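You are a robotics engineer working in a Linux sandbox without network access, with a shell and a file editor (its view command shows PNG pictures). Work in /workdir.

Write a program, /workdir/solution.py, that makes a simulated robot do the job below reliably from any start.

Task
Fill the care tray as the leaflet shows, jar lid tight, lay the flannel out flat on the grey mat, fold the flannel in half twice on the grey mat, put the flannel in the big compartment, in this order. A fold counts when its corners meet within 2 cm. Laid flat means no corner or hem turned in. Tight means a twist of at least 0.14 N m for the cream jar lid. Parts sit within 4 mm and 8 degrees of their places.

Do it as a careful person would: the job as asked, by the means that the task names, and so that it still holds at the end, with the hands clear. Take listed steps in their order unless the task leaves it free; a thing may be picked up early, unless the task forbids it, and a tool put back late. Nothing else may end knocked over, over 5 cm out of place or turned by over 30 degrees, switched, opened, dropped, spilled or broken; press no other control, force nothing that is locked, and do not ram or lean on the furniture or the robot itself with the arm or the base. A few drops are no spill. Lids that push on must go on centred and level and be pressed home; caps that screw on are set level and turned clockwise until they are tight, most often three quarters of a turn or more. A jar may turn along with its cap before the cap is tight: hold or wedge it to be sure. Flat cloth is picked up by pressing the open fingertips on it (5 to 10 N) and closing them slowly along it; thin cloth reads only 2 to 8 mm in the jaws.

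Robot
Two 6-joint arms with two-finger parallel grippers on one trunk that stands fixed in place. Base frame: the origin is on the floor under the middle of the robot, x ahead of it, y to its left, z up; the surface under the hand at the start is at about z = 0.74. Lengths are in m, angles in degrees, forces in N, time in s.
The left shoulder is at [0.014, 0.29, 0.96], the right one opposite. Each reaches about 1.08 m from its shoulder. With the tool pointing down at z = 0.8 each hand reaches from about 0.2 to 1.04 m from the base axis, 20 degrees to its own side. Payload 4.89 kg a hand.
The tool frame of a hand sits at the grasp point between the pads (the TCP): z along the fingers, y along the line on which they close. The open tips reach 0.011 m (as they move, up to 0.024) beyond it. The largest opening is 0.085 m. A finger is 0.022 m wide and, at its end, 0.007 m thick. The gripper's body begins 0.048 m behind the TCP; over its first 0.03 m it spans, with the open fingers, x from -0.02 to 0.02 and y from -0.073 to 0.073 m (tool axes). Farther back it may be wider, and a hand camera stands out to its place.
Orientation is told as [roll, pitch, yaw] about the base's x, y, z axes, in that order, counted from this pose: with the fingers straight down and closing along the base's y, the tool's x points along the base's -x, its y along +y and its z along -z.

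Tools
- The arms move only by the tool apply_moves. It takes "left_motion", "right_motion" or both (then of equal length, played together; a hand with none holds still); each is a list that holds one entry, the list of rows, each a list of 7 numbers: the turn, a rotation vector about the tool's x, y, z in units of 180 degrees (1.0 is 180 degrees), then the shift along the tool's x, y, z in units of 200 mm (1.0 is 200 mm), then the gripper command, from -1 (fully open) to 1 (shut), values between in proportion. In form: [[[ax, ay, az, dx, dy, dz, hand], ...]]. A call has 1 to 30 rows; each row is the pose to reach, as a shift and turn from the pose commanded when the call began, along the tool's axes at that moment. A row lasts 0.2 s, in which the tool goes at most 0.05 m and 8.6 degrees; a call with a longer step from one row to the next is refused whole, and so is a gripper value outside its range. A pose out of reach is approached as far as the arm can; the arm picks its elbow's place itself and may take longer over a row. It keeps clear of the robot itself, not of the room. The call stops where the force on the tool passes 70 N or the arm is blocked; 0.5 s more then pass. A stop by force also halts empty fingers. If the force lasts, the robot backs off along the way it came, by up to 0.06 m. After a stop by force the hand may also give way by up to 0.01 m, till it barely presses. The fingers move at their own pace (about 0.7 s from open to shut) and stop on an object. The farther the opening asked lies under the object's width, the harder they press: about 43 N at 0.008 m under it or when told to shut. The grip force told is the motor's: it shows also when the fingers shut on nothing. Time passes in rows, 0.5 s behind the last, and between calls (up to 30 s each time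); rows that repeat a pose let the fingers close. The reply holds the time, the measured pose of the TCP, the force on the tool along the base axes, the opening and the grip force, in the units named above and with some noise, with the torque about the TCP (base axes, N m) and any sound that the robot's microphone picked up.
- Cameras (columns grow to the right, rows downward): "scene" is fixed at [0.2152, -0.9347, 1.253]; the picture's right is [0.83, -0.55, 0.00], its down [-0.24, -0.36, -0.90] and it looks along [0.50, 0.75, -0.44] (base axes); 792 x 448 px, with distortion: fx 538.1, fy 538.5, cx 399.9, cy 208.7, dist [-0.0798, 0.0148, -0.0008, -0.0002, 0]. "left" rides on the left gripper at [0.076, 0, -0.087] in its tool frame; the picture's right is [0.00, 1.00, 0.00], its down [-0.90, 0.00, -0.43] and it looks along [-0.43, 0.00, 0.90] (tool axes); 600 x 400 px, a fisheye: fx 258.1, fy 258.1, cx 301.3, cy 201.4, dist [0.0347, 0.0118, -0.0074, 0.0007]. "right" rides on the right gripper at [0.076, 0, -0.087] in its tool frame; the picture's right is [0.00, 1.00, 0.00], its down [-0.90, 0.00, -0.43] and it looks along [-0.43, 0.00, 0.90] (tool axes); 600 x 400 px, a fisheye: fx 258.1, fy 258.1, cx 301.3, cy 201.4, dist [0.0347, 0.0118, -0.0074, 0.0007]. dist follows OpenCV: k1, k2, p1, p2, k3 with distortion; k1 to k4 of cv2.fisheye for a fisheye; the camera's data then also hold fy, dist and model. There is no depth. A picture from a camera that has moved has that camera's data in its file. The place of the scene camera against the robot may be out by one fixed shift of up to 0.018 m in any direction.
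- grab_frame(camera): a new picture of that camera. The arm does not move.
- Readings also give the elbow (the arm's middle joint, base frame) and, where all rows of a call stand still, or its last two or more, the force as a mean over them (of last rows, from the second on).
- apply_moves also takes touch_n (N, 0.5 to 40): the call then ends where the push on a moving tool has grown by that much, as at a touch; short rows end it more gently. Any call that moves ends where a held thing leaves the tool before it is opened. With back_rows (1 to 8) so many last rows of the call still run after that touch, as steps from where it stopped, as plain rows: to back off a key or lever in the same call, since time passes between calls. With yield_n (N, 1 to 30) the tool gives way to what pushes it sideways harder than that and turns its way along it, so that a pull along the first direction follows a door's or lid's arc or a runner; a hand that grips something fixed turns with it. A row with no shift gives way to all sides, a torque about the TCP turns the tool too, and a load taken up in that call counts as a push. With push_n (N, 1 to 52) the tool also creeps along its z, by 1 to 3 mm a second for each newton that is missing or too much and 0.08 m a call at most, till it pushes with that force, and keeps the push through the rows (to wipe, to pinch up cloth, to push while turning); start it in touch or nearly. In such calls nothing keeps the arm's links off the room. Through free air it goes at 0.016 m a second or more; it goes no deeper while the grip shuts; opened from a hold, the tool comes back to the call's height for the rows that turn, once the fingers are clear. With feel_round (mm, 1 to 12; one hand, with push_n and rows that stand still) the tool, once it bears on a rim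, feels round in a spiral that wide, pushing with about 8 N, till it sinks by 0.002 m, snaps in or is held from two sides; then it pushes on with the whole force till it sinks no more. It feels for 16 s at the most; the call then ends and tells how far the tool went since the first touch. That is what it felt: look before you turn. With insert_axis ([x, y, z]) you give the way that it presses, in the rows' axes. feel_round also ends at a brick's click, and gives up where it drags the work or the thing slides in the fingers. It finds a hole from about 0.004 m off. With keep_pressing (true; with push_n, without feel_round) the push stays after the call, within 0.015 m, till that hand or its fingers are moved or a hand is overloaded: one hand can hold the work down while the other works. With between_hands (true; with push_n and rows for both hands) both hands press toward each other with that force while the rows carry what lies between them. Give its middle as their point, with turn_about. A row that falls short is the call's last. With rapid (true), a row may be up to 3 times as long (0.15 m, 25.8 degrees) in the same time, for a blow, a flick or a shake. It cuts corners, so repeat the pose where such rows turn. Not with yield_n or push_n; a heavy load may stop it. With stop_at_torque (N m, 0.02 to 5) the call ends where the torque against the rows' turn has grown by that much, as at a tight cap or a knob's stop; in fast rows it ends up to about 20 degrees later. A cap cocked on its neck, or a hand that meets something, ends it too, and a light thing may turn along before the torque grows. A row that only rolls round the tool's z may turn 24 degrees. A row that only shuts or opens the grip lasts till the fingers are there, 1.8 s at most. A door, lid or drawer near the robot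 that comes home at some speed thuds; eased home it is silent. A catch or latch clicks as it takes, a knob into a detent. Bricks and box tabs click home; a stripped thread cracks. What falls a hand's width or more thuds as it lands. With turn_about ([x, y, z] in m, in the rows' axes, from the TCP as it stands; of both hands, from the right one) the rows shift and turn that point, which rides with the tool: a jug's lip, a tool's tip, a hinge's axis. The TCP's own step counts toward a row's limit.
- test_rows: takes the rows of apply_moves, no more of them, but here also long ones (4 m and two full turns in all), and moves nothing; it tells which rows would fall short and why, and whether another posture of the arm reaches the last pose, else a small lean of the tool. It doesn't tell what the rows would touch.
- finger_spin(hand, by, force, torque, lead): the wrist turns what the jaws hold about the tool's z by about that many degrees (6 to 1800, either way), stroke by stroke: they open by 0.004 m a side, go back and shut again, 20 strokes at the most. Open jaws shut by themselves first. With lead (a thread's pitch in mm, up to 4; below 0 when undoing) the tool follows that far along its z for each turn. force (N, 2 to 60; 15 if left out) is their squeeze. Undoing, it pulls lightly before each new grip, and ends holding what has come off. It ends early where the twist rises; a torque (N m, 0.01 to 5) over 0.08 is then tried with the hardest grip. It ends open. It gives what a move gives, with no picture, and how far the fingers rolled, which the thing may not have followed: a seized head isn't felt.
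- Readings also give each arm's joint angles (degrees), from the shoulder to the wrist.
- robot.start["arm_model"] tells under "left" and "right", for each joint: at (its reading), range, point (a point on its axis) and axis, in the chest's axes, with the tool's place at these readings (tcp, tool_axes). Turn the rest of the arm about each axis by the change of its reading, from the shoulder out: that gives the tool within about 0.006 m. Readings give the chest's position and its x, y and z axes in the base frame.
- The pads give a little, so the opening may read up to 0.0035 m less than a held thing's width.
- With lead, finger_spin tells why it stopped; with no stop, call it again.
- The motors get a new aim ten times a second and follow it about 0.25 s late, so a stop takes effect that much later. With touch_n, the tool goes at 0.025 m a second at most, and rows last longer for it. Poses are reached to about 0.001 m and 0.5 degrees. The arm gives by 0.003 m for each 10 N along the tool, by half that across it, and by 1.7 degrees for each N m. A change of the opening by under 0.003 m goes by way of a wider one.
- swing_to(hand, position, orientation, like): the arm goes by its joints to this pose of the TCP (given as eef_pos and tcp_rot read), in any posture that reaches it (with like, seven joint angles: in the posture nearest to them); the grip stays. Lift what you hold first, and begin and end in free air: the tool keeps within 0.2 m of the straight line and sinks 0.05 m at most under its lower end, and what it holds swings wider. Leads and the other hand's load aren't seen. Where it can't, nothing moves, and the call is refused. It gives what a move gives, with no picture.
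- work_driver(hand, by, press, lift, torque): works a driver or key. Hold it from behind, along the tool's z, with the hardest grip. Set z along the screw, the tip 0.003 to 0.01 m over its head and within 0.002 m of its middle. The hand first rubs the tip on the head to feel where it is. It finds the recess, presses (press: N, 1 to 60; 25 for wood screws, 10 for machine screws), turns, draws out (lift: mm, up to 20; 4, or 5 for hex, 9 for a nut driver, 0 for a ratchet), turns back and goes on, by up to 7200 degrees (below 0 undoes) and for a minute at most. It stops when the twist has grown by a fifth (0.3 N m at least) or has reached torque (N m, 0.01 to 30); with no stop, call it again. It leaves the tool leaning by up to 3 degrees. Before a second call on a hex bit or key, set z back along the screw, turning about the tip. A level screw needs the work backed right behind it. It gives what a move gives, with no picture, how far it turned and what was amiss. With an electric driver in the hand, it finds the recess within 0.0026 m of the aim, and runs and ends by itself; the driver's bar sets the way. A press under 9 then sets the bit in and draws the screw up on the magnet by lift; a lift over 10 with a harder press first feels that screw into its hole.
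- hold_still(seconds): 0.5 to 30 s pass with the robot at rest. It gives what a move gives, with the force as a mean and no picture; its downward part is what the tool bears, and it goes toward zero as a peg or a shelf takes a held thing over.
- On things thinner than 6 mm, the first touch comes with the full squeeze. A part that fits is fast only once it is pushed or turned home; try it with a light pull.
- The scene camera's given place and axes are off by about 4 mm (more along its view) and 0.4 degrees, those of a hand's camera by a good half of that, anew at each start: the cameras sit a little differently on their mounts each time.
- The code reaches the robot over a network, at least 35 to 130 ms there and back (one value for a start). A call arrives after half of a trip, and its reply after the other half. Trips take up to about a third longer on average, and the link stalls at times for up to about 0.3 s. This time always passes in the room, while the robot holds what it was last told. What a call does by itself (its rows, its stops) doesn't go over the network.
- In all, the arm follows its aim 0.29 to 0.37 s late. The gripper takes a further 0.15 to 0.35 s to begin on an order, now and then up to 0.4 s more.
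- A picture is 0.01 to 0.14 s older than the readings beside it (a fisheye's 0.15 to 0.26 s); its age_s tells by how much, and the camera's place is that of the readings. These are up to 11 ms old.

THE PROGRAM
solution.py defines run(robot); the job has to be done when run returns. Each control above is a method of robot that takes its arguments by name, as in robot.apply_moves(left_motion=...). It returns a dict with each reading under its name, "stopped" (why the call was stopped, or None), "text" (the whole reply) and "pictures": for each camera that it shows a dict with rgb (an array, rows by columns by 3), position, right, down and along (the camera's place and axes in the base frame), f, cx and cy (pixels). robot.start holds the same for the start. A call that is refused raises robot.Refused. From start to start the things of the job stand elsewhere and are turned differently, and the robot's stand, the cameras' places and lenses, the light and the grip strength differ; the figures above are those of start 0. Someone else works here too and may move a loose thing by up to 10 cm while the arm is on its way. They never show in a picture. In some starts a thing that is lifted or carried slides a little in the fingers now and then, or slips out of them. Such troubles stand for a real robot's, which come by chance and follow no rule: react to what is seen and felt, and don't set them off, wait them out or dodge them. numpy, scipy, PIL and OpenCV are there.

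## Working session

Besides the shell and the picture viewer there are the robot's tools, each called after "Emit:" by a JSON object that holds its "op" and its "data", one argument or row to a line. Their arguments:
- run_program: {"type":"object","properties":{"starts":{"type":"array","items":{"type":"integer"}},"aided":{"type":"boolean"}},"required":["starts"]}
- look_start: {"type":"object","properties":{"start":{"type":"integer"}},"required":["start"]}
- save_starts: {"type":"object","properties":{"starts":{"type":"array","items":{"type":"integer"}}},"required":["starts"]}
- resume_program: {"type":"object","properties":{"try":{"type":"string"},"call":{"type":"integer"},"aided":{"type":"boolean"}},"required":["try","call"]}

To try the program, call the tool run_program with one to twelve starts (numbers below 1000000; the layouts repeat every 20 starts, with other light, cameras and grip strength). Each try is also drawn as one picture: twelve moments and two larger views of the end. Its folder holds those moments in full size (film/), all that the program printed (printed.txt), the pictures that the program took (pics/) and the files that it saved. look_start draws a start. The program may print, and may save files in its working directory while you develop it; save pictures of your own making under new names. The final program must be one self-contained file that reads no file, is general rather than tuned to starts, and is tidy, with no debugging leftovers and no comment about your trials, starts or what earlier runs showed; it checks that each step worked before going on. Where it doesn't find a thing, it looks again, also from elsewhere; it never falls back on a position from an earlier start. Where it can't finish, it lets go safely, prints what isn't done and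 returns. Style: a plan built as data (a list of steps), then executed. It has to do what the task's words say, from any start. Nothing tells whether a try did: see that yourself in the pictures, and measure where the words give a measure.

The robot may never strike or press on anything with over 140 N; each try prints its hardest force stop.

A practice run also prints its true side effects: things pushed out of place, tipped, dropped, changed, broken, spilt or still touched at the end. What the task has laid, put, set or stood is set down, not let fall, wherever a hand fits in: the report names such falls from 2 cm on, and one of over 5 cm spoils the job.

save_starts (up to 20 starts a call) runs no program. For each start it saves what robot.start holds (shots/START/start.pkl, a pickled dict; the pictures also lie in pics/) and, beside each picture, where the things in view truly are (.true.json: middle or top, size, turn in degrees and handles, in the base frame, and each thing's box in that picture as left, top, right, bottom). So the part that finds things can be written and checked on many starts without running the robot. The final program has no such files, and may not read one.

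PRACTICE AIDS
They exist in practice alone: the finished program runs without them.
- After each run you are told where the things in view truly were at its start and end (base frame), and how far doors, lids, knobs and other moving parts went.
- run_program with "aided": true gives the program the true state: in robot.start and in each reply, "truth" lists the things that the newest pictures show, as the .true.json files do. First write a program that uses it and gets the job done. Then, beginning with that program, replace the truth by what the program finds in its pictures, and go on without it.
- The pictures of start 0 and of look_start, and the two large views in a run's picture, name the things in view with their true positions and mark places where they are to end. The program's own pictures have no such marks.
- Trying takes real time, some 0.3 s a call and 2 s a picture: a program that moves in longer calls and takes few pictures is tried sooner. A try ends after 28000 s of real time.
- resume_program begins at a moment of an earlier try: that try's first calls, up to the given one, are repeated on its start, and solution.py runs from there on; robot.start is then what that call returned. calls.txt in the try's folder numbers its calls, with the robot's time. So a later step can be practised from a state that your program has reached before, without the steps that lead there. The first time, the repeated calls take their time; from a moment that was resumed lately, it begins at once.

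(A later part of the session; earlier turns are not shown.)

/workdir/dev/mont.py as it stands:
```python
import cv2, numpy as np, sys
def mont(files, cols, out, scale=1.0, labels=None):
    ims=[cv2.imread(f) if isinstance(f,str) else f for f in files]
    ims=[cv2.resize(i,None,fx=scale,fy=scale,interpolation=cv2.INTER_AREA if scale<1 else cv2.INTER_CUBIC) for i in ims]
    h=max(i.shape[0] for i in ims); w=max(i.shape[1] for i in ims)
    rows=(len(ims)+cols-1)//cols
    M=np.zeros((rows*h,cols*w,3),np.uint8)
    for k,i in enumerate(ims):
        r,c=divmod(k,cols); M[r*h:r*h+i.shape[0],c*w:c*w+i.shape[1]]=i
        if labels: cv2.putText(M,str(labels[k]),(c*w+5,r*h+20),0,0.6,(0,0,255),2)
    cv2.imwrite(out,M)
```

```bash
cd /workdir && sed -n 1,320p src/e_cloth.py
```

```text
# ---------------------------------------------------------------- seeing the flannel

CLOTH = 0.26

Tip = namedtuple("Tip", "xy angle inward rough")


class Cloth:
    """The flannel's silhouette: its points, its outline and the tips that stick out of it."""

    def __init__(self, chart, contour):
        self.chart = chart
        self.mask = cv2.drawContours(np.zeros(chart.seen.shape, np.uint8), [contour], 0, 1, -1)
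        self.points = chart.xy[self.mask > 0]
        self.outline = chart.place(contour)
        self.middle = self.points.mean(0)
        self.share = len(self.points) * chart.cell ** 2 / CLOTH ** 2
        rim = cv2.dilate(self.mask, np.ones((7, 7))) > 0
        self.whole = chart.seen[rim].all() and not (rim[[0, -1]].any() or rim[:, [0, -1]].any())
        self.tips = self.find_tips(contour[:, 0])

    def find_tips(self, contour):
        cell = self.chart.cell
        radius = round(0.024 / cell)
        disc = cv2.circle(np.zeros((2 * radius + 1,) * 2, np.float32), (radius, radius), radius, 1, -1)
        filled = cv2.filter2D(self.mask.astype(np.float32), -1, disc / disc.sum(), borderType=cv2.BORDER_CONSTANT)
        angles = 360 * filled[contour[:, 1], contour[:, 0]] - 12
        light = cv2.GaussianBlur(np.log(self.chart.rgb[..., :2].sum(-1) + 10), (0, 0), 0.002 / cell)
        slope = np.hypot(*np.gradient(light, cell))
        inner = cv2.erode(self.mask, np.ones((round(0.011 / cell),) * 2)) > 0
        tips = []
        for k in np.argsort(angles):
            xy = self.outline[k]
            if angles[k] > 145:
                break
            if (angles[k] > angles[np.linalg.norm(self.outline - xy, axis=1) < 0.018].min()
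                    or any(np.linalg.norm(xy - tip.xy) < 0.02 for tip in tips)):
                continue
            near = np.linalg.norm(self.chart.xy - xy, axis=-1) < 0.04
            rough = np.percentile(slope[near & inner], 90) if (near & inner).any() else 50.0
            tips.append(Tip(xy, angles[k], unit(self.chart.xy[near & (self.mask > 0)].mean(0) - xy), rough))
        return tips

    def sides(self, yaw):
        """In axes turned by yaw, the offsets of the near, right, far and left side, each without its ends."""
        local = (self.outline - self.middle) @ yawed(yaw)[:2, :2]
        central = np.abs(local) < 0.8 * np.percentile(np.abs(local), 85, axis=0)
        return [local[central[:, 1 - axis] & (sign * local[:, axis] > 0), axis] for sign in (-1, 1) for axis in (0, 1)]

    def box(self, forward):
        """The rectangle along the straight sides: its pose, with x nearest to forward, and its size."""
        yaw = min(forward + np.arange(-45, 45, 0.25), key=lambda yaw: np.mean(
            np.concatenate([np.abs(side - np.median(side)) for side in self.sides(yaw)])))
        low, high = np.reshape([np.median(side) for side in self.sides(yaw)], (2, 2))
        return Pose(at(self.middle + yawed(yaw)[:2, :2] @ (low + high) / 2, MAT_TOP), yawed(yaw)), high - low

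    def edge_at(self, xy, inward):
        """Where the silhouette begins on the line through xy that runs inward."""
        offsets = self.points - xy
        on_line = np.abs(offsets @ across(inward)) < 0.005
        return xy + inward * (offsets[on_line] @ inward).min() if on_line.any() else xy

    def corners(self, forward):
        """The outermost points toward near right, near left, far left and far right."""
        return np.array([self.outline[(self.outline @ heading(forward + turn)).argmax()]
                         for turn in (-135, 135, 45, -45)])

    def flaws(self, forward):
        """The corners, and the way from each to where its two hems would meet if they ran on straight."""
        box, size = self.box(forward)
        local = (self.outline - box.xy) @ box.R[:2, :2] / (size / 2)

        def hem(axis, sign, end):
            """The offset of a hem at one of its ends, going by its two halves."""
            halves = [np.median(local[(sign * local[:, axis] > 0) & between(half * local[:, 1 - axis], 0, 0.75), axis])
                      for half in (end, -end)]
            return halves[0] + 0.8 * (halves[0] - halves[1])

        meets = [(hem(0, x, y), hem(1, y, x), 0) for x, y in ((-1, -1), (-1, 1), (1, 1), (1, -1))]
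        corners = self.corners(box.yaw)
        return corners, box.carry(meets * np.r_[size / 2, 0])[:, :2] - corners


def spot_cloth(views, middle, reach, z=MAT_TOP + 0.003):
    chart = Chart(views, middle - reach, middle + reach, z, 0.001 if reach < 0.35 else 0.002)
    _, red, blue = shades(cv2.GaussianBlur(chart.rgb, (0, 0), 1.0))
    yellow = (blue < -0.47) & (red > -0.12) & (red < 0.32) & chart.seen
    yellow = cv2.morphologyEx(yellow.astype(np.uint8), cv2.MORPH_OPEN, np.ones((4, 4)))
    contours, _ = cv2.findContours(yellow, cv2.RETR_EXTERNAL, cv2.CHAIN_APPROX_NONE)
    largest = max(contours, key=cv2.contourArea, default=None)
    if largest is None or cv2.contourArea(largest) * chart.cell ** 2 < 0.1 * CLOTH ** 2:
        return None
    return Cloth(chart, largest)


def hand_for(job, xy):
    return "right" if xy[1] < job.mat.p[1] - 0.15 else "left"


def see_cloth(job, middle, height=0.36):
    """Looks at the flannel, from the side on which it lies, until all of it is in the picture."""
    elsewhere = [job.mat.xy + offset for offset in ((0, 0.25), (0, 0), (-0.2, 0.15), (-0.15, -0.1), (0, -0.35))]
    views = []
    for _ in range(8):
        hand = hand_for(job, middle)
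        job.park(*(other for other in HANDS if other != hand))
        views.append(job.look(hand, middle, height))
        cloth = spot_cloth(views, middle, 0.3)
        if cloth is not None and cloth.whole and np.linalg.norm(cloth.middle - middle) < 0.07:
            job.cloth = cloth
            return cloth
        if cloth is not None:
            middle, height = cloth.middle, min(max(height, 0.36) + 0.04 * (not cloth.whole), 0.44)
        elif elsewhere:
            middle, height = elsewhere.pop(0), 0.42
    raise Trouble("the flannel is not to be seen")


# ---------------------------------------------------------------- holding the flannel

P = dict(ins=0.014, rest=2.5, rounds=25, bare=0.0, drag=0.012, d0=0.0035, ltilt=28, stilt=15, aoff=-0.0015, share=1.0, tol=0.007, until=1e9, iron=6, roll=3, pat=8, inner=0.035)


@dataclass
class Nip:
    """Where and how a hand pinches the cloth."""
    xy: np.ndarray                      # midway between the open fingertips
    closing: np.ndarray                 # the line on which they close
    opening: float
    sweep: float = 0.0                  # at 0.5 the hand moves so that the finger on the closing side stays put
    tipping: tuple = (0.0, 0.0)         # toward where and by how many degrees the gripper leans
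    yaw: float = 0.0                    # of the two yaws that suit, the hand takes the one nearer to this
    slide: float = 0.0                  # it lands upright so far out on the side it leans to, and slides the top layer in

    @property
    def axes(self):
        yaw = self.yaw + wrap(bearing(self.closing) - 90 - self.yaw, 180)
        return leant(self.tipping) @ yawed(yaw) @ DOWN


def leant(toward):
    """The turn that leans an upright thing toward a plane vector, by as many degrees as that is long."""
    return turned(np.radians(at(across(toward), 0)))


def fingertips_at(arms, hand, place, axes):
    """The tool pose that has the shut fingertips at that place."""
    axes = arms.leaning(hand, Pose(place - TIP * axes[:, 2], axes)).R
    return Pose(place - TIP * axes[:, 2], axes)


def holding_cloth(job, hand):
    return job.arms.opening[hand] == SHUT and job.arms.width(hand) > 0.0007


def press_through(job, track, push):
    """Plays rows with the fingertips pressed down, and goes on where cloth that shifts in the jaws stops the call."""
    while all(track.values()):
        stop = job.arms.play(track, push_n=push)["stopped"]
        if not stop or "left the tool" not in stop:
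            return
        track = {hand: rows[int(stop.split()[3]):] for hand, rows in track.items()}


def nip_pose(job, hand, nip, height, slid=0.0, tipped=0.0):
    """The tool pose for a nip, that high over the ground and so far on with its slide and its lean."""
    xy = nip.xy + (1 - slid) * nip.slide * unit(nip.tipping)
    axes = leant((tipped - 1) * bool(nip.slide) * np.array(nip.tipping)) @ nip.axes
    return fingertips_at(job.arms, hand, at(xy, ground(job, nip.xy) + 0.011 * abs(nip.axes[2, 0]) + height), axes)


def touch_down(job, nips):
    job.arms.move(**{hand: [nip.opening, nip_pose(job, hand, nip, 0.1)] for hand, nip in nips.items()})
    for step, height in ((0.03, 0.017), (0.005, 0.003)):
        job.arms.move(step, **{hand: [nip_pose(job, hand, nip, height)] for hand, nip in nips.items()})


def nip_rows(job, nips):
    """The rows in which pressed fingertips slide, lean and shut."""
    stages = [(0, 0)] * 3
    if any(nip.slide for nip in nips.values()):
        stages += [(k / 3, 0) for k in (1, 2, 3, 3)] + [(1, k / 5) for k in (1, 2, 3, 4, 5, 5, 5)]
    count = min(int(min(nip.opening for nip in nips.values()) / 0.0033) + 1, 15)
    track = {}
    for hand, nip in nips.items():
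        poses = [nip_pose(job, hand, nip, 0.003, *stage) for stage in stages]
        track[hand] = [(pose, nip.opening) for pose in poses]
        track[hand] += [(poses[-1].shifted(at(nip.closing, 0) * nip.sweep * (nip.opening - opening)), opening)
                        for opening in [*np.linspace(nip.opening, SHUT, count), SHUT]]
    return track


def pinch(job, nips):
    """Presses the fingertips on the cloth and shuts them on it; a hand that catches nothing tries again, wider."""
    for _ in range(3):
        touch_down(job, nips)
        press_through(job, nip_rows(job, nips), 8)
        nips = {hand: nip for hand, nip in nips.items() if not holding_cloth(job, hand)}
        if not nips:
            return
        log("AGAIN", list(nips))
        job.arms.move(0.02, **{hand: [job.arms.pose(hand).shifted(0.02 * UP)] for hand in nips})
        for nip in nips.values():
            nip.xy, nip.opening = nip.xy + 0.006 * nip.sweep * nip.closing, nip.opening + 0.006
    raise Trouble("the flannel was not caught")


def lift_off(job, hands):
    """Draws the hands back along their fingers and sets them upright."""
    arms = job.arms
    paths = {}
    for hand in hands:
        back = arms.leaning(hand, arms.pose(hand).nudged((0, 0, -0.025, 0, 0, 0)))
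        paths[hand] = [back, arms.leaning(hand, upright(back.xy, max(back.p[2], 0.88), back.yaw))]
    try:
        arms.move(0.03, **paths)
    except Blocked:         # cloth that clings to an open finger stops the call as it comes off
        arms.move(0.03, **paths)


def let_go(job, hands, onward=np.zeros(2)):
    """Opens the fingers, strokes on along the cloth and lifts the hands."""
    arms = job.arms
    arms.move(0.01, **{hand: [0.03, arms.pose(hand).shifted(at(onward, 0))] for hand in hands})
    lift_off(job, hands)


def unpinch(job, nips):
    """Undoes swept pinches with the fingertips pressed on the cloth, which draws the pleats out again."""
    track = {}
    for hand, nip in nips.items():
        now = job.arms.pose(hand)
        outward = -at(unit((now.R @ nip.axes.T @ at(nip.closing, 0))[:2]), 0)
        track[hand] = [(now.shifted(0.8 * opening * outward), opening)
                       for opening in np.r_[0, 0, 0, np.linspace(0, 1, 10), 1] * (nip.opening + 0.008)]
    press_through(job, track, 7)
    lift_off(job, nips)


def iron(job, hand, place, way):
    """Smooths the cloth at a place: one fingertip stays put while the other strokes over it."""
    nip = Nip(place - 0.034 * way, way, 0.012, yaw=-30 * SIDE[hand])
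    touch_down(job, {hand: nip})
    now = job.arms.pose(hand)
    openings = np.r_[[nip.opening] * 3, np.linspace(nip.opening, 0.068, 15), 0.068]
    press_through(job, {hand: [(now.shifted(at(way * (opening - nip.opening) / 2, tip_length(opening) - tip_length(nip.opening))), opening)
                               for opening in openings]}, P["iron"])
    lift_off(job, [hand])


def roll_out(job, hand, corner, way):
    """Brings out a corner that is turned under, by drawing the cloth above it inward and back."""
    nip = Nip(corner, across(way), 0.012, yaw=-30 * SIDE[hand])
    touch_down(job, {hand: nip})
    now = job.arms.pose(hand)
    path = np.r_[0, 0, 0, np.linspace(0, -0.028, 12), -0.028, np.linspace(-0.028, 0, 10), 0]
    press_through(job, {hand: [(now.shifted(at(way * distance, 0)), nip.opening) for distance in path]}, 8)
    lift_off(job, [hand])


def stretch(job, places, extra):
    """Presses a hand on the cloth at each of two places and draws them apart by that much."""
    way = unit(places["left"] - places["right"])
    nips = {hand: Nip(places[hand], across(way), 0.02, yaw=wrap(bearing(way) - 90) - 50 * SIDE[hand]) for hand in HANDS}
    touch_down(job, nips)
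    shares = np.r_[0, 0, 0, 0, np.linspace(0, 1, 6), 1]
    press_through(job, {hand: [(job.arms.pose(hand).shifted(at(SIDE[hand] * way * share * extra / 2, 0)), nip.opening)
                               for share in shares] for hand, nip in nips.items()}, 6)
    lift_off(job, HANDS)


def draw_under(job, resting, corner, opposite, distance):
    """One hand rests on a corner while the other draws the cloth away from under it, by the opposite corner."""
    pulling, way = next(hand for hand in HANDS if hand != resting), unit(opposite - corner)
    yaw = wrap(bearing(way) - 90, 180)
    nips = {resting: Nip(corner + P["ins"] * way, way, 0.012, yaw=yaw), pulling: Nip(opposite - 0.033 * way, way, 0.012, yaw=yaw)}
    touch_down(job, nips)
    job.arms.play({resting: [(job.arms.pose(resting), 0.012)] * 5}, push_n=P["rest"], keep_pressing=True)
    path = np.r_[0, 0, 0, np.linspace(0, distance, 13), distance]
    press_through(job, {pulling: [(job.arms.pose(pulling).shifted(at(way * step, 0)), 0.012) for step in path]}, 14)
    log("DRAW", job.arms.force(resting), job.arms.force(pulling))
    lift_off(job, HANDS)


def pat(job, hand, place, closing, push):
    """Presses the fingertips on the cloth for a moment."""
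    nip = Nip(place, closing, 0.012, yaw=-30 * SIDE[hand])
    job.arms.go(hand, nip.opening, nip_pose(job, hand, nip, 0.1), nip_pose(job, hand, nip, 0.035))
    job.arms.go(hand, nip_pose(job, hand, nip, 0.012), step=0.006)
    press_through(job, {hand: [(job.arms.pose(hand), nip.opening)] * 10}, push)
    lift_off(job, [hand])


class Line:
    """Both hands take hold of the flannel and then move together, as the two ends of a line."""

    def __init__(self, job, nips):
        self.job, self.arms, self.nips = job, job.arms, nips
        for hand in HANDS:
            nips[hand].yaw = wrap(bearing(nips["left"].xy - nips["right"].xy) - 90) - SIDE[hand] * 50
        pinch(job, nips)
        left, right = (nips[hand].xy + nips[hand].sweep * nips[hand].opening * nips[hand].closing for hand in HANDS)
        self.middle, self.span = (left + right) / 2, np.linalg.norm(left - right)
        self.turn = wrap(bearing(left - right) - 90)

    def at(self, middle, height, turn=0.0, tipping=(0.0, 0.0), slack=0.0, roll=0.0):
        """The hands' poses with the fingertips that high over the mat; roll lifts the left end about the right one."""
        left, span = heading(turn + 90), self.span - slack
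        right_end, rolled = at(middle - span / 2 * left, MAT_TOP + height), leant(-roll * left)
        ends = {"left": right_end + rolled @ at(span * left, 0), "right": right_end}
        return {hand: fingertips_at(self.arms, hand, ends[hand], rolled @ leant(tipping) @ yawed(turn - self.turn) @ self.nips[hand].axes)
                for hand in HANDS}

    def move(self, step, *stations):
        self.arms.move(step, **{hand: [station[hand] for station in stations] for hand in HANDS})
        if not all(holding_cloth(self.job, hand) for hand in HANDS):
            raise Trouble("the flannel slipped out of the fingers")

    def pull_taut(self, middle, height, turn):
        for _ in range(2):
```

```bash
cd /workdir && sed -n 320,620p src/e_cloth.py; cat dev/t6.py; cat dev/devlib.py
```

```text
        for _ in range(2):
            apart = self.at(middle, height, turn, slack=max(-0.11, self.span - 1.42 * CLOTH))
            track = self.arms.track({hand: [apart[hand]] for hand in HANDS}, 0.002)
            taut = self.arms.play({hand: rows[:30] for hand, rows in track.items()}, touch_n=2.5)["stopped"]
            self.span = np.linalg.norm(np.subtract(*(self.arms.pose(hand).carry((0, 0, TIP)) for hand in HANDS)))
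            if taut:
                break


def draw_out(job, hand):
    """Draws the flannel that hangs from one hand out over the mat, so that it lies as a kite, and lets it go."""
    arms = job.arms

    def over_mat(x, y, height):
        place = job.mat.xy + (x, 0.06 + SIDE[hand] * y)
        return arms.leaning(hand, upright(place, MAT_TOP + TIP + height, -90 * SIDE[hand]))

    now = arms.pose(hand)
    clear = 1.1 if job.room_beside_tray(now.xy) < 0.05 else 0.98
    arms.go(hand, arms.leaning(hand, upright(now.xy, max(now.p[2], clear), now.yaw)), over_mat(-0.26, -0.15, 0.385))
    arms.go(hand, over_mat(-0.26, -0.15, 0.355), over_mat(-0.13, -0.16, 0.318), over_mat(-0.07, -0.11, 0.275),
            over_mat(-0.06, 0.1, 0.045), over_mat(-0.06, 0.15, 0.007), step=0.035)
    let_go(job, [hand])


def put_cloth_down(job):
    """After a mishap: lays down whatever still hangs from a hand, and takes the hands away."""
    arms = job.arms
    for attempt in range(5):
        holder = next((hand for hand in HANDS if holding_cloth(job, hand) and arms.pose(hand).p[2] > 0.81), None)
        others = [hand for hand in HANDS if hand != holder]
        try:
            arms.move(**{hand: [max(arms.opening[hand], 0.03)] for hand in others})
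            if attempt:
                away = unit(arms.pose("left").xy - arms.pose("right").xy)
                arms.move(0.02, **{hand: [arms.pose(hand).shifted(at(0.03 * SIDE[hand] * away, 0.03))] for hand in HANDS})
            job.park(*others)
            if holder:
                draw_out(job, holder)
            return
        except Blocked as blocked:
            log("BLOCKED AGAIN", blocked)
    raise Trouble("the hands cannot get clear")


# ---------------------------------------------------------------- laying the flannel flat

def drag_out(job, tip, bite):
    """Hangs the flannel from one tip and draws it out; a deep bite takes only the upper of two layers."""
    hand = hand_for(job, tip.xy)
    job.park(*(other for other in HANDS if other != hand))
    pinch(job, {hand: Nip(tip.xy + bite * tip.inward, across(tip.inward), 0.034)})
    draw_out(job, hand)


def spread(job, cloth, tips, neat, turn=0.0):
    """Lifts the flannel by two tips, pulls it taut between them and draws it out over the mat.

    A neat spread takes a clean hem just inside its corners, lays it down the way it lay and smooths the pleats out.
    Gives the two places at which it let go.
    """
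    left, right = sorted(tips, key=lambda tip: -tip.xy[1])
    along = unit(left.xy - right.xy)
    inward = across(along) * np.sign(across(along) @ (cloth.middle - left.xy))
    nips = {}
    for hand, tip in zip(HANDS, (left, right)):
        sideways = -SIDE[hand] * along
        side_hem = cloth.edge_at(tip.xy + 0.02 * sideways + 0.013 * inward, sideways)
        hem = cloth.edge_at(side_hem + 0.024 * sideways, inward)
        nips[hand] = Nip(hem + 0.013 * inward, sideways, 0.032, 0.5) if neat else Nip(tip.xy + 0.016 * tip.inward, inward, 0.034)
    line = Line(job, nips)
    way = heading(turn + (180 if neat and inward[0] > 0 else 0))
    lane = job.mat.xy + ((-0.03, 0.02) if turn else (0, 0.005) if neat else (0, 0.04))
    if way[0] < 0:
        back, ahead = 0.16, 0.135
    else:
        back, ahead = 0.22 if turn else min(0.26 if neat else 0.33, lane[0] - 0.35), 0.1 if neat else 0.115
    start, end, length = lane - back * way, lane + ahead * way, back + ahead
    ramp = [(0.0, 0.258), (length - 0.255, 0.228)] if neat else [(0.0, 0.28), (length - 0.17, 0.155)]
    high = ramp[0][1] + (0.03 if neat else 0.05)
    line.span -= 0.008
    line.move(0.04, *(line.at(line.middle + share ** 1.5 * (start - line.middle), 0.035 + share * (high - 0.035),
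                              line.turn + share ** 2 * (turn - line.turn)) for share in np.linspace(0, 1, 5)))
    line.pull_taut(start, high, turn)
    line.span -= 0.006
    line.move(0.03, *(line.at(start + distance * way, height, turn) for distance, height in ramp),
              line.at(end - 0.05 * way, 0.03, turn), line.at(end, 0.004, turn))
    log("SPREAD", neat, way[0], line.span, turn)
    places = [job.arms.pose(hand).xy for hand in HANDS]
    if neat:
        unpinch(job, nips)
    else:
        let_go(job, HANDS)
    return places


def within_grasp(job, hand, xy):
    """Whether a hand gets down there, clear of the tray and of the leaflet behind the mat."""
    return (job.room_beside_tray(xy) > 0.035 and xy[0] < job.mat.p[0] + MAT_SIZE[0] / 2 + 0.005
            and np.linalg.norm(xy - job.arms.shoulder[hand][:2]) < 0.97)


def best_pair(job, cloth, shunned, held):
    """The two tips that are most likely the ends of one hem, and how far they are from looking so."""
    best = (np.inf, None)
    for a in cloth.tips:
        for b in cloth.tips:
            length = np.linalg.norm(a.xy - b.xy)
            along = unit(a.xy - b.xy)
            if not (0.78 * CLOTH < length < 1.25 * CLOTH and along[1] > 0.6
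                    and within_grasp(job, "left", a.xy) and within_grasp(job, "right", b.xy)):
                continue
            side = (cloth.points - a.xy) @ across(along)
            beyond = min((side > 0.005).mean(), (side < -0.005).mean())
            cost = abs(length - CLOTH) / 0.02 + beyond / 0.04 + max(0, abs(along[0]) - 0.5)
            cost += sum(max(0, abs(tip.angle - 90) - 8) / 25 + min(tip.rough, 30) / 25 + 2 * shunned(tip) for tip in (a, b))
            cost += 3 * (bool(held) and np.linalg.norm(np.subtract(held, (a.xy, b.xy)), axis=1).max() < 0.065)
            if cost < best[0]:
                best = (cost, (a, b))
    return best


def best_tip(job, cloth, shunned, angle):
    """The tip within grasp that is nearest to that angle; where there is none, a spot that is clear of the tray's walls."""
    tips = [tip for tip in cloth.tips if within_grasp(job, hand_for(job, tip.xy), tip.xy)]
    if tips:
        return min(tips, key=lambda tip: abs(tip.angle - angle) + 40 * shunned(tip) + 40 * (tip.xy[1] > job.mat.p[1] + 0.15))
    depth = cv2.distanceTransform(cloth.mask, cv2.DIST_L2, 3)[cloth.mask > 0] * cloth.chart.cell
    local = job.tray.inverse().carry(np.c_[cloth.points, np.zeros(len(depth))])[:, :2] - COMPARTMENT[:2]
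    room = np.maximum(job.room_beside_tray(cloth.points), (COMPARTMENT_SIZE / 2 - np.abs(local)).min(1))
    return Tip(cloth.points[np.minimum(depth, room - 0.015).argmax()] - 0.016 * heading(0), 180, heading(0), 0)


def spread_out(job, cloth):
    """Whether the whole square shows, all of it on the mat."""
    box, size = cloth.box(job.mat.yaw)
    corners = job.mat.inverse().carry(np.c_[cloth.corners(box.yaw), np.zeros(4)])[:, :2]
    return cloth.share > 0.98 and size.min() > CLOTH - 0.006 and (np.abs(corners) < MAT_SIZE / 2 - 0.003).all()


def smooth_corners(job, cloth, tolerance):
    """Irons puckered corners, and rolls out those on which that fails; tells whether the flannel then lies flat."""
    before, rolled = np.full(4, np.inf), np.zeros(4, bool)
    for _ in range(6):
        corners, flaws = cloth.flaws(job.mat.yaw)
        outward = np.array([unit(corner - cloth.middle) for corner in corners])
        flaws -= outward * np.minimum((flaws * outward).sum(1, keepdims=True), 0)
        sizes = np.linalg.norm(flaws, axis=1)
        log("flat?", cloth.share, cloth.box(job.mat.yaw)[1], sizes)
        if sizes.max() < tolerance and cloth.share > P["share"]:
            return True
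        stubborn = (sizes > before - 0.002) & (sizes >= min(tolerance, sizes.max()))
        if sizes.max() > 0.03 or not spread_out(job, cloth) or (stubborn & (rolled | (sizes < tolerance))).any():
            break
        chosen = [k for k in (1, 2, 3, 0) if sizes[k] >= min(0.006, sizes.max())]
        show(job, cloth, "iron" + ",".join("%d%s" % (1e3 * size, "r" * int(r)) for size, r in zip(sizes, stubborn)),
             [Tip(corners[k] - 0.02 * outward[k] + reach * unit(flaws[k] + 0.004 * outward[k]), 0, 0, 0) for k in chosen for reach in (-0.04, 0.028)])
        if 1 not in chosen and 2 not in chosen:
            job.park("left")
        for k in chosen:
            hand, way = "left" if k in (1, 2) else "right", unit(flaws[k] + 0.004 * outward[k])
            if stubborn[k]:
                roll_out(job, hand, corners[k], way)
            else:
                iron(job, hand, corners[k] - 0.02 * outward[k], way)
        before, rolled = np.where(stubborn, np.inf, sizes), rolled | stubborn
        cloth = see_cloth(job, cloth.middle)
    return False


def lay_flat(job):
    """Works the flannel out, round by round, until the whole square lies smooth on the mat."""
    middle = job.mat.xy + (0, 0.26) if job.cloth is None else job.cloth.middle
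    missed, held, shares = [], [], []

    def shunned(tip):
        return sum(np.linalg.norm(tip.xy - xy) < 0.015 for xy in missed)

    for attempt in range(P["rounds"]):
        if job.arms.readings["clock"] > P["until"]:
            break
        cloth = see_cloth(job, middle)
        tips = []
        try:
            if spread_out(job, cloth) and smooth_corners(job, cloth, P["tol"] + 0.0005 * max(attempt - 6, 0)):
                return show(job, job.cloth, "FLAT")
            cloth = job.cloth
            shares.append(cloth.share)
            stalled = len(shares) > 3 and max(shares[-3:]) < max(shares[:-3]) + 0.06
            shares = [] if stalled else shares
            cost, tips = best_pair(job, cloth, shunned, held)
            if cost > 9 or cloth.share < 0.3 or (stalled and cloth.share < 0.8):
                tips = [best_tip(job, cloth, shunned, 90 * stalled)]
            show(job, cloth, "%.1f" % cost, tips)
            if len(tips) == 1:
                held = drag_out(job, *tips, 0.036 if stalled else 0.016)
            else:
                square = all(abs(tip.angle - 90) < 20 for tip in tips)
                held = spread(job, cloth, tips, cloth.share > (0.55 if square else 0.8), -50 * stalled)
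            missed = []
        except Trouble as trouble:
            log("MISSED", trouble)
            STORY.append("x" + str(trouble)[-12:])
            missed += [tip.xy for tip in tips]
            put_cloth_down(job)
        middle = job.mat.xy - (0.03, -0.03)
    raise Trouble("the flannel does not lie flat")


# ---------------------------------------------------------------- folding the flannel

SPINE = 20                  # the bearing at which the first fold is laid: both arms can work on it there


def hang_in_half(job, nips, turn, way, end, end_height, roll=0.0):
    """Lifts the cloth by two nips, so that it hangs in half, and lays it down so; the leading half ends underneath.

    It comes down on a shallow slope, which drags the hems back instead of tucking them under.
    """
    line = Line(job, nips)
    high, start = CLOTH / 2 + 0.017, end - 0.21 * way
    line.move(0.02, *(line.at(line.middle + share * (start - line.middle), high, line.turn + share * (turn - line.turn))
                      for share in np.linspace(0, 1, 8)))
    log("HANG", job.arms.width("left"), job.arms.width("right"))
    line.move(0.015, line.at(start + 0.005 * way, 0.126, turn, roll=roll), line.at(start + 0.09 * way, 0.08, turn, roll=roll),
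              line.at(end - 0.04 * way, 0.027, turn, 20 * way), line.at(end, end_height, turn, 20 * way))
    let_go(job, HANDS, 0.015 * way)
    return see_cloth(job, end - 0.06 * way, 0.28)


def fold_once(job):
    """Folds the square by the middles of its side hems, with the lower half a little longer so that it can be caught."""
    cloth = see_cloth(job, job.cloth.middle, 0.33)
    box, _ = cloth.box(job.mat.yaw)
    forward, left = box.R[:2, 0], box.R[:2, 1]
    near_right, near_left, far_left, far_right = cloth.corners(box.yaw)
    nips = {}
    for hand, far, near in (("left", far_left, near_left), ("right", far_right, near_right)):
        inward = -SIDE[hand] * left
        nips[hand] = Nip(cloth.edge_at((far + near - P["bare"] * forward) / 2, inward) + 0.014 * inward, forward, 0.034)
    way = heading(SPINE - 90)
    cloth = hang_in_half(job, nips, SPINE - 90, way, job.mat.xy + (-0.01, 0) + 0.062 * way, 0.007)
    show(job, cloth, "fold1")
    _, size = cloth.box(SPINE)
    if np.abs(size - (CLOTH, CLOTH / 2)).max() > 0.02:
        raise Trouble("the first fold is not neat")


def fold_again(job):
    """Folds the strip by its middle; at its open side the left hand slides the upper layer back to catch the lower one too."""
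    cloth = job.cloth
    box, _ = cloth.box(SPINE)
    along, left = box.R[:2, 0], box.R[:2, 1]
    middle = box.xy + P["aoff"] * along
    nips = {"left": Nip(cloth.edge_at(middle, -left) - (P["d0"] + P["drag"]) * left, along, 0.034, tipping=P["ltilt"] * left, slide=P["drag"]),
            "right": Nip(cloth.edge_at(middle, left) + 0.012 * left, along, 0.034, tipping=-15 * left)}
    cloth = hang_in_half(job, nips, box.yaw, -along, job.mat.xy - 0.1 * along, 0.014, P["roll"])
    show(job, cloth, "fold2")
    _, size = cloth.box(SPINE)
    if np.abs(size - CLOTH / 2).max() > 0.015:
        raise Trouble("the second fold is not neat")
    box, size = cloth.box(SPINE)
    pat(job, "left", box.carry(at(size / 2 - 0.016, 0))[:2], box.R[:2, 1], P["pat"])
    show(job, see_cloth(job, box.xy, 0.28), "fold2")


def stow(job):
    """Carries the folded flannel by its spine and draws it over the tray's wall into the big compartment."""
    arms, cloth = job.arms, job.cloth
    job.park("left")
    find_tray_again(job)
    box, _ = cloth.box(SPINE)
    inward = box.R[:2, 0]
    pinch(job, {"right": Nip(cloth.edge_at(box.xy, inward) + (P["inner"] - 0.005) / 2 * inward, inward, P["inner"] + 0.005, 0.5, -8 * inward, SPINE - 90)})
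    yaw = wrap(job.tray.yaw, 90)
    way, middle = heading(yaw - 90), job.tray.carry(COMPARTMENT)[:2]
    wall, rim = middle - way * TRAY_SIZE[0] / 2, job.tray.p[2] + RIM

    def past_wall(distance, height, lean=0):
        return fingertips_at(arms, "right", at(wall + distance * way, rim + height), leant(lean * way) @ yawed(yaw) @ DOWN)

    here = arms.pose("right")
    arms.go("right", upright(here.xy + 0.02 * inward, 0.84, here.yaw), upright(here.xy + 0.05 * inward, 0.92, here.yaw),
            past_wall(-0.05, 0.125), step=0.025)
    arms.go("right", past_wall(-0.04, 0.095), past_wall(0.0, 0.095), past_wall(0.04, 0.08, P["stilt"] / 2), past_wall(0.072, 0.044, P["stilt"]),
            past_wall(0.108, 0.01, P["stilt"]), past_wall(0.14, COMPARTMENT_FLOOR - RIM + 0.011, P["stilt"]), step=0.012)
    if not holding_cloth(job, "right"):
        raise Trouble("the flannel slipped out of the fingers")
    let_go(job, ["right"])
    cloth = see_cloth(job, middle, 0.28)
    show(job, cloth, "stowed")
def run(robot):
    robot = Spy(robot); job = Job(Arms(robot)); n = start_number()
    try:
        find_mat(job); log('mat', job.mat.p, job.mat.yaw, job.mount_error['left'])
        find_tray(job); clear_mat(job); log('tray', job.tray.p, job.tray.yaw, job.mount_error['right'])
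        P['until'] = 380
        log("CYCLE")
        try:
            lay_flat(job); fold_once(job); fold_again(job); stow(job)
        except Trouble as e:
            log('TROUBLE', e); STORY.append('TROUBLE %s' % e); put_cloth_down(job)
    except Trouble as e: print('TROUBLE', e); log('TROUBLE', e)

# ---- development only
import pickle, time, os, sys
class Spy:
    """Logs every call into log.txt and keeps the pictures."""
    def __init__(s, robot):
        s.r = robot; s.start = robot.start; s.Refused = robot.Refused; s.n = 0; s.read = {k: v for k, v in robot.start.items() if k != 'pictures'}; s.truth = {t['name']: t for t in robot.start.get('truth') or []}
    def __getattr__(s, name):
        def f(**kw):
            t = time.time(); rep = getattr(s.r, name)(**kw)
            if name != 'test_rows': s.n += 1
            for th in rep.get('truth') or []: s.truth[th['name']] = th
            s.read.update({k: v for k, v in rep.items() if k != 'pictures'})
            if name == 'grab_frame':
                pickle.dump({'pic': dict(rep['pictures'][kw['camera']]), 'cam': kw['camera'], 'read': s.read}, open('p%03d.pkl' % s.n, 'wb'))
                log('#%d pic %s' % (s.n, kw['camera']), fltxt(rep))
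            elif name == 'test_rows': log('   test', rep['text'][:150])
            else:
                hs = [h for h in HANDS if h + '_motion' in kw or kw.get('hand') == h]
                extra = [l for l in rep['text'].split('\n') if not l.startswith(('clock', 'left_', 'right_', 'chest', 'left joints', 'right joints'))]
                log('#%d %s t=%.0f' % (s.n, name[:5], rep['clock']), {k: v for k, v in kw.items() if 'motion' not in k} or '', *['%s %s %s F%s w%.4f' % (h[0], rep[h + '_eef_pos'], rep[h + '_tcp_rot'], rep[h + '_force'], rep[h + '_width']) for h in hs], *[e.replace('the force on the tool changed by as much as was asked; the commanded pose now lies on the row\'s line, as far along as the tool got', 'touch') for e in extra])
            return rep
        return f
def fltxt(rep):
    for t in rep.get('truth') or []:
        if t['name'] == 'flannel': return 'FL %s open %s top %s' % (t['own_corners'], t['lies_open'], t['top_z'])
    return ''
def log(*a):
    with open('log.txt', 'a') as f: print(*[np.round(x, 4).tolist() if isinstance(x, (np.ndarray, float)) else x for x in a], file=f)
def variant():
    import fcntl
    with open('/workdir/dev/queue', 'r+') as f:
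        fcntl.flock(f, fcntl.LOCK_EX); L = f.read().strip().split('\n'); f.seek(0); f.truncate(); f.write('\n'.join(L[1:]) + '\n')
    log('VARIANT', L[0]); return eval(L[0])
def load_view(f, mount=np.zeros(6)):
    d = pickle.load(open(f, 'rb')); r = d['read']; h = d['cam']
    tool = Pose(np.array(r[h + '_eef_pos']), Rotation.from_euler('xyz', r[h + '_tcp_rot'], degrees=True).as_matrix() @ DOWN)
    v = View(d['pic'], tool, r[h + '_width'], mount); v.truth = {t['name']: t for t in r.get('truth') or []}; v.hand = h; return v
def chart_image(ch): return np.ascontiguousarray(np.clip(ch.rgb * (0.35 + 0.65 * ch.seen[..., None]), 0, 255).astype(np.uint8)[::-1, ::-1, ::-1])
def chart_px(ch, p): return (int(round(ch.rgb.shape[1] - 1 - (p[1] - ch.low[1]) / ch.cell)), int(round(ch.rgb.shape[0] - 1 - (p[0] - ch.low[0]) / ch.cell)))
SHOWN = [0]; STORY = []
def show(job, cloth, tag, pair=None):
    ch = cloth.chart; im = chart_image(ch); t = job.arms.robot.truth.get('flannel')
    for tip in cloth.tips:
        cv2.circle(im, chart_px(ch, tip.xy), 3, (255, 0, 0), -1); cv2.putText(im, '%d/%d' % (tip.angle, tip.rough), chart_px(ch, tip.xy), 0, 0.45, (255, 255, 255), 1)
    for k in range(0, len(pair or []), 2): cv2.line(im, chart_px(ch, pair[k].xy), chart_px(ch, pair[min(k + 1, len(pair) - 1)].xy), (255, 0, 255), 1 if len(pair) > 1 else 9)
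    txt = '%s s%.2f' % (tag, cloth.share)
    if t:
        c = np.array(t['own_corners'])
        for q in c: cv2.circle(im, chart_px(ch, q), 2, (0, 0, 255), -1)
        txt += ' o%.2f' % t['lies_open']
        D = np.linalg.norm(c[:, None] - c[None], axis=-1); d = np.sort(D[np.triu_indices(4, 1)])
        if tag == 'fold1': txt += ' gap %d %d' % tuple(d[:2] * 1000)
        if tag in ('fold2', 'stowed'): txt += ' gap %d' % (d[-1] * 1000)
        if tag in ('fold1', 'fold2', 'stowed'):
            b = cloth.box(20 if tag != 'stowed' else wrap(job.tray.yaw, 90) + 90)[0]; loc = np.round(((c - c.mean(0)) @ b.R) * 1000).astype(int); log('LOC', tag, loc.tolist(), np.round(cloth.box(20)[1] * 1000)); STORY.append(str(loc.tolist()).replace(' ', ''))
    x, y = chart_px(ch, cloth.middle); r = 200; im = cv2.copyMakeBorder(im, r, r, r, r, cv2.BORDER_CONSTANT)[y:y + 2 * r, x:x + 2 * r].copy()
    cv2.putText(im, txt, (5, 390), 0, 0.6, (0, 0, 0), 4); cv2.putText(im, txt, (5, 390), 0, 0.6, (255, 255, 255), 1)
    cv2.imwrite('c%02d.png' % SHOWN[0], im); SHOWN[0] += 1
    STORY.append(txt)
    log('SHOW', job.arms.robot.n, txt, fltxt({'truth': [t] if t else []}))
def start_number(): return int(os.getcwd().split('start')[-1])
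def snap(job, cam, xy=None): pass
def peek(job, hand):
    if hand == "scene":
        rgb = job.arms.call("grab_frame", camera=hand)["pictures"][hand]["rgb"]; im = cv2.resize(np.ascontiguousarray(rgb[40:240, 260:460, ::-1]), (400, 400)); cv2.imwrite("c%02d.png" % SHOWN[0], im); SHOWN[0] += 1; return
    rgb = job.arms.call('grab_frame', camera=hand)['pictures'][hand]['rgb']; im = np.ascontiguousarray(rgb[:, 100:500, ::-1])
    cv2.putText(im, '%s w%.1f' % (hand, job.arms.width(hand) * 1e3), (5, 20), 0, 0.7, (255, 255, 255), 2)
    cv2.imwrite('c%02d.png' % SHOWN[0], im); SHOWN[0] += 1
def own_sheet(cols=6, scale=0.8):
    import glob; sys.path.insert(0, '/workdir/dev'); from mont import mont
    fs = sorted(glob.glob('c??.png'))
    if fs: mont(fs, cols, '/workdir/view/e.png', scale)
def err(job, part, pose):
    t = job.arms.robot.truth.get(part.name)
    if not t: return ''
    e = (pose.carry((0, 0, part.height / 2)) - t['centre']) * 1e3
    return 'ERR %s yaw %.0f tilt %s' % (np.round(e @ yawed(job.arms.pose('right').yaw), 1).tolist(), wrap(pose.yaw - t['yaw'], part.symmetry) if part.symmetry else 0, t['tilt'])
```

```bash
cd /workdir && ls; ls runs 2>/dev/null | tail -20; cat dev/exp.py | head -40; nproc; free -g | head -2
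```

```text
dev
pics
runs
shots
solution.py
src
start0
view
046_start87
046_start90
046_start94
046_start99
047_start102
047_start105
047_start108
047_start114
047_start117
047_start81
047_start83
047_start84
047_start87
047_start90
047_start94
047_start99
048_start87
049_start84
050_start84
051_start87
V = variant(); P.update(V)
def state(tag):
    cloth = see_cloth(job, job.mat.xy, 0.36)
    corners, flaws = cloth.flaws(job.mat.yaw); m = corners + flaws
    T = np.array(robot.truth['flannel']['own_corners']); T = np.array([T[np.linalg.norm(T[:, :2] - c, axis=1).argmin()] for c in corners])
    d = lambda m: np.round(np.linalg.norm(m[:2] - m[2:], axis=1) * 1e3); sd = lambda m: np.round(np.linalg.norm(m - np.roll(m, -1, 0), axis=1) * 1e3)
    show(job, cloth, tag)
    STORY.append('  flaws %s diag %s true %s sides %s true %s z %s' % (np.round(np.linalg.norm(flaws, axis=1) * 1e3), d(m), d(T), sd(m), sd(T), np.round((T[:, 2] - 0.743) * 1e3)))
    return corners
c = state('start')
for k in V['ks']:
    draw_under(job, 'left' if k in (1, 2) else 'right', c[k], c[k - 2], V['d'])
    c = state('drawn%d' % k)
2
               total        used        free      shared  buff/cache   available
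Mem:               3           0           3           0           0           3
```

```bash
cd /workdir && cat dev/an5.py; cat dev/story.py; cat dev/mk; cat dev/tagged.py
```

```text
import sys, glob, re, numpy as np
def nums(s): return np.array([float(x) for x in re.findall(r'-?\d+\.?\d*(?:e-?\d+)?', s)])
def FL(l): return nums(l.split('FL [')[1].split('open')[0]).reshape(4,3)
def hands(l):
    return {m.group(1):(nums(m.group(2)),nums(m.group(3)),nums(m.group(4)),float(m.group(5))) for m in re.finditer(r' ([lr]) \[(.*?)\] \[(.*?)\] F\[(.*?)\] w([\d.]+)',l)}
for d in sorted(sum((glob.glob('/workdir/runs/%s_start*'%r) for r in sys.argv[1:]),[])):
    L=open(d+'/log.txt').read().split('\n'); first=True
    for i,l in enumerate(L):
        if l.startswith('SHOW') and ' fold1 ' in l and first:
            first=False
            j=max(k for k in range(i) if 'push_n' in L[k] and len(hands(L[k]))==2)
            k=max(k for k in range(j) if ' pic ' in L[k])
            T0=FL(L[k]); T1=FL(l); c=T0.mean(0)
            idx={(int(np.sign(t[0]-c[0])),int(np.sign(t[1]-c[1]))):n for n,t in enumerate(T0)}
            if len(idx)<4: continue
            left=np.array([-np.sin(np.radians(20)),np.cos(np.radians(20)),0]); al=np.array([left[1],-left[0],0])
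            fl,fr,nl,nr=idx[1,1],idx[1,-1],idx[-1,1],idx[-1,-1]
            u=(T0[fl]+T0[nl]-T0[fr]-T0[nr]); u/=np.linalg.norm(u)
            txt='skew %3.0f %3.0f  a %3.0f %3.0f b %3.0f %3.0f'%tuple(1e3*np.array([(T0[fl]-T0[nl])@u,(T0[fr]-T0[nr])@u,(T1[fl]-T1[nl])@al,(T1[fr]-T1[nr])@al,(T1[fl]-T1[nl])@left,(T1[fr]-T1[nr])@left]))
            i2=next((k for k in range(i,len(L)) if L[k].startswith('SHOW') and ' fold2 ' in L[k]),None)
            if i2:
                j=min(k for k in range(i,i2) if 'push_n' in L[k] and len(hands(L[k]))==2); H=hands(L[j-1]); H2=hands(L[j]); T2=FL(L[i2])
                # bottom = far half (inner); leading = near end (right corners)
                txt+=' | off in %3.0f out %3.0f w %.1f %.1f'%(1e3*(H['l'][0]-(T1[fl]+T1[fr])/2)@al,1e3*(H['l'][0]-(T1[nl]+T1[nr])/2)@al,H2['l'][3]*1e3,H2['r'][3]*1e3)
                m=T2.mean(0); o=[nr,fr,fl,nl]
                txt+=' along '+' '.join('%4.0f'%(1e3*(T2[n]-m)@al) for n in o)+' lat '+' '.join('%4.0f'%(1e3*(T2[n]-m)@left) for n in o)+' z '+' '.join('%2.0f'%(1e3*(T2[n][2]-.742)) for n in o)
                txt+=' gap %d'%(1e3*np.linalg.norm(T2[:,None]-T2[None],axis=-1).max())
            print(d[14:].replace('_start',':').ljust(8),txt)
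import sys,re,glob
for d in sorted(glob.glob(f'/workdir/runs/{sys.argv[1]}_start*')):
    out=[]
    for l in open(d+'/log.txt'):
        w=l.split()
        if not w: continue
        if w[0]=='SHOW':
            if w[2] in('FLAT','fold1','fold2','stowed'): out.append('['+' '.join(w[2:w.index('FL')] if 'FL' in w else w[2:])+']')
            else: out.append(w[3][1:].lstrip('0')+'('+w[2]+')')
        elif w[0]=='SPREAD': out[-1]+=('N' if w[1]=='True' else 'R')+('+' if float(w[2])>0 else '-')+('T' if len(w)>4 and float(w[4]) else '')+('F' if len(w)>5 and w[5]=='True' else '')
        elif w[0]=='MISSED': out[-1]+='x'+('slip' if 'left the tool' in l or 'slipped' in l else 'short' if 'short' in l else '' if 'not caught' in l else l[7:30])
        elif w[0]=='BLOCKED': out[-1]+='!slip' if 'left the tool' in l else '!force' if '70 N' in l else '!short' if 'fell short' in l else '!'+l[8:40]
        elif w[0] in('TROUBLE','CYCLE'): out.append('\n    '+l.strip()[:60])
        elif w[0]=='AGAIN' and "'" in l: out.append('again:'+''.join(x[0] for x in eval(l[6:])))
        elif w[0]=='HANG': out.append('w%.1f,%.1f'%(float(w[1])*1e3,float(w[2])*1e3))
        elif w[0]=='LOC': out.append(l[10:].strip().replace(' ',''))
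    print(d[-2:],' '.join(out))
#!/bin/sh
cd /workdir; cat src/*.py dev/devlib.py dev/$1.py > solution.py; python3 -c "import solution"
import sys, glob; sys.path.insert(0,'/workdir/dev')
from mont import *
# usage: tagged.py RUN cols scale crop tag1,tag2 [starts]
ims=[]; lab=[]; c=int(sys.argv[4])
for d in sorted(glob.glob(f'/workdir/runs/{sys.argv[1]}_start*')):
    s=d.split('start')[-1]
    if len(sys.argv)>6 and s not in sys.argv[6].split(','): continue
    for k,l in enumerate(l.split() for l in open(d+'/log.txt') if l.startswith('SHOW')):
        if any(l[2].startswith(t) for t in sys.argv[5].split(',')):
            im=cv2.imread(d+'/c%02d.png'%k); o=im[c:400-c,c:400-c].copy()
            if c: cv2.putText(o,' '.join(l[2:l.index('FL')] if 'FL' in l else l[2:]).replace(' s0',' ').replace(' o0',' '),(3,o.shape[0]-5),0,0.45,(255,255,255),1)
            ims.append(o); lab.append(f'{s}:{l[1]}')
mont(ims,int(sys.argv[2]),'/workdir/view/a.png',float(sys.argv[3]),lab)
```

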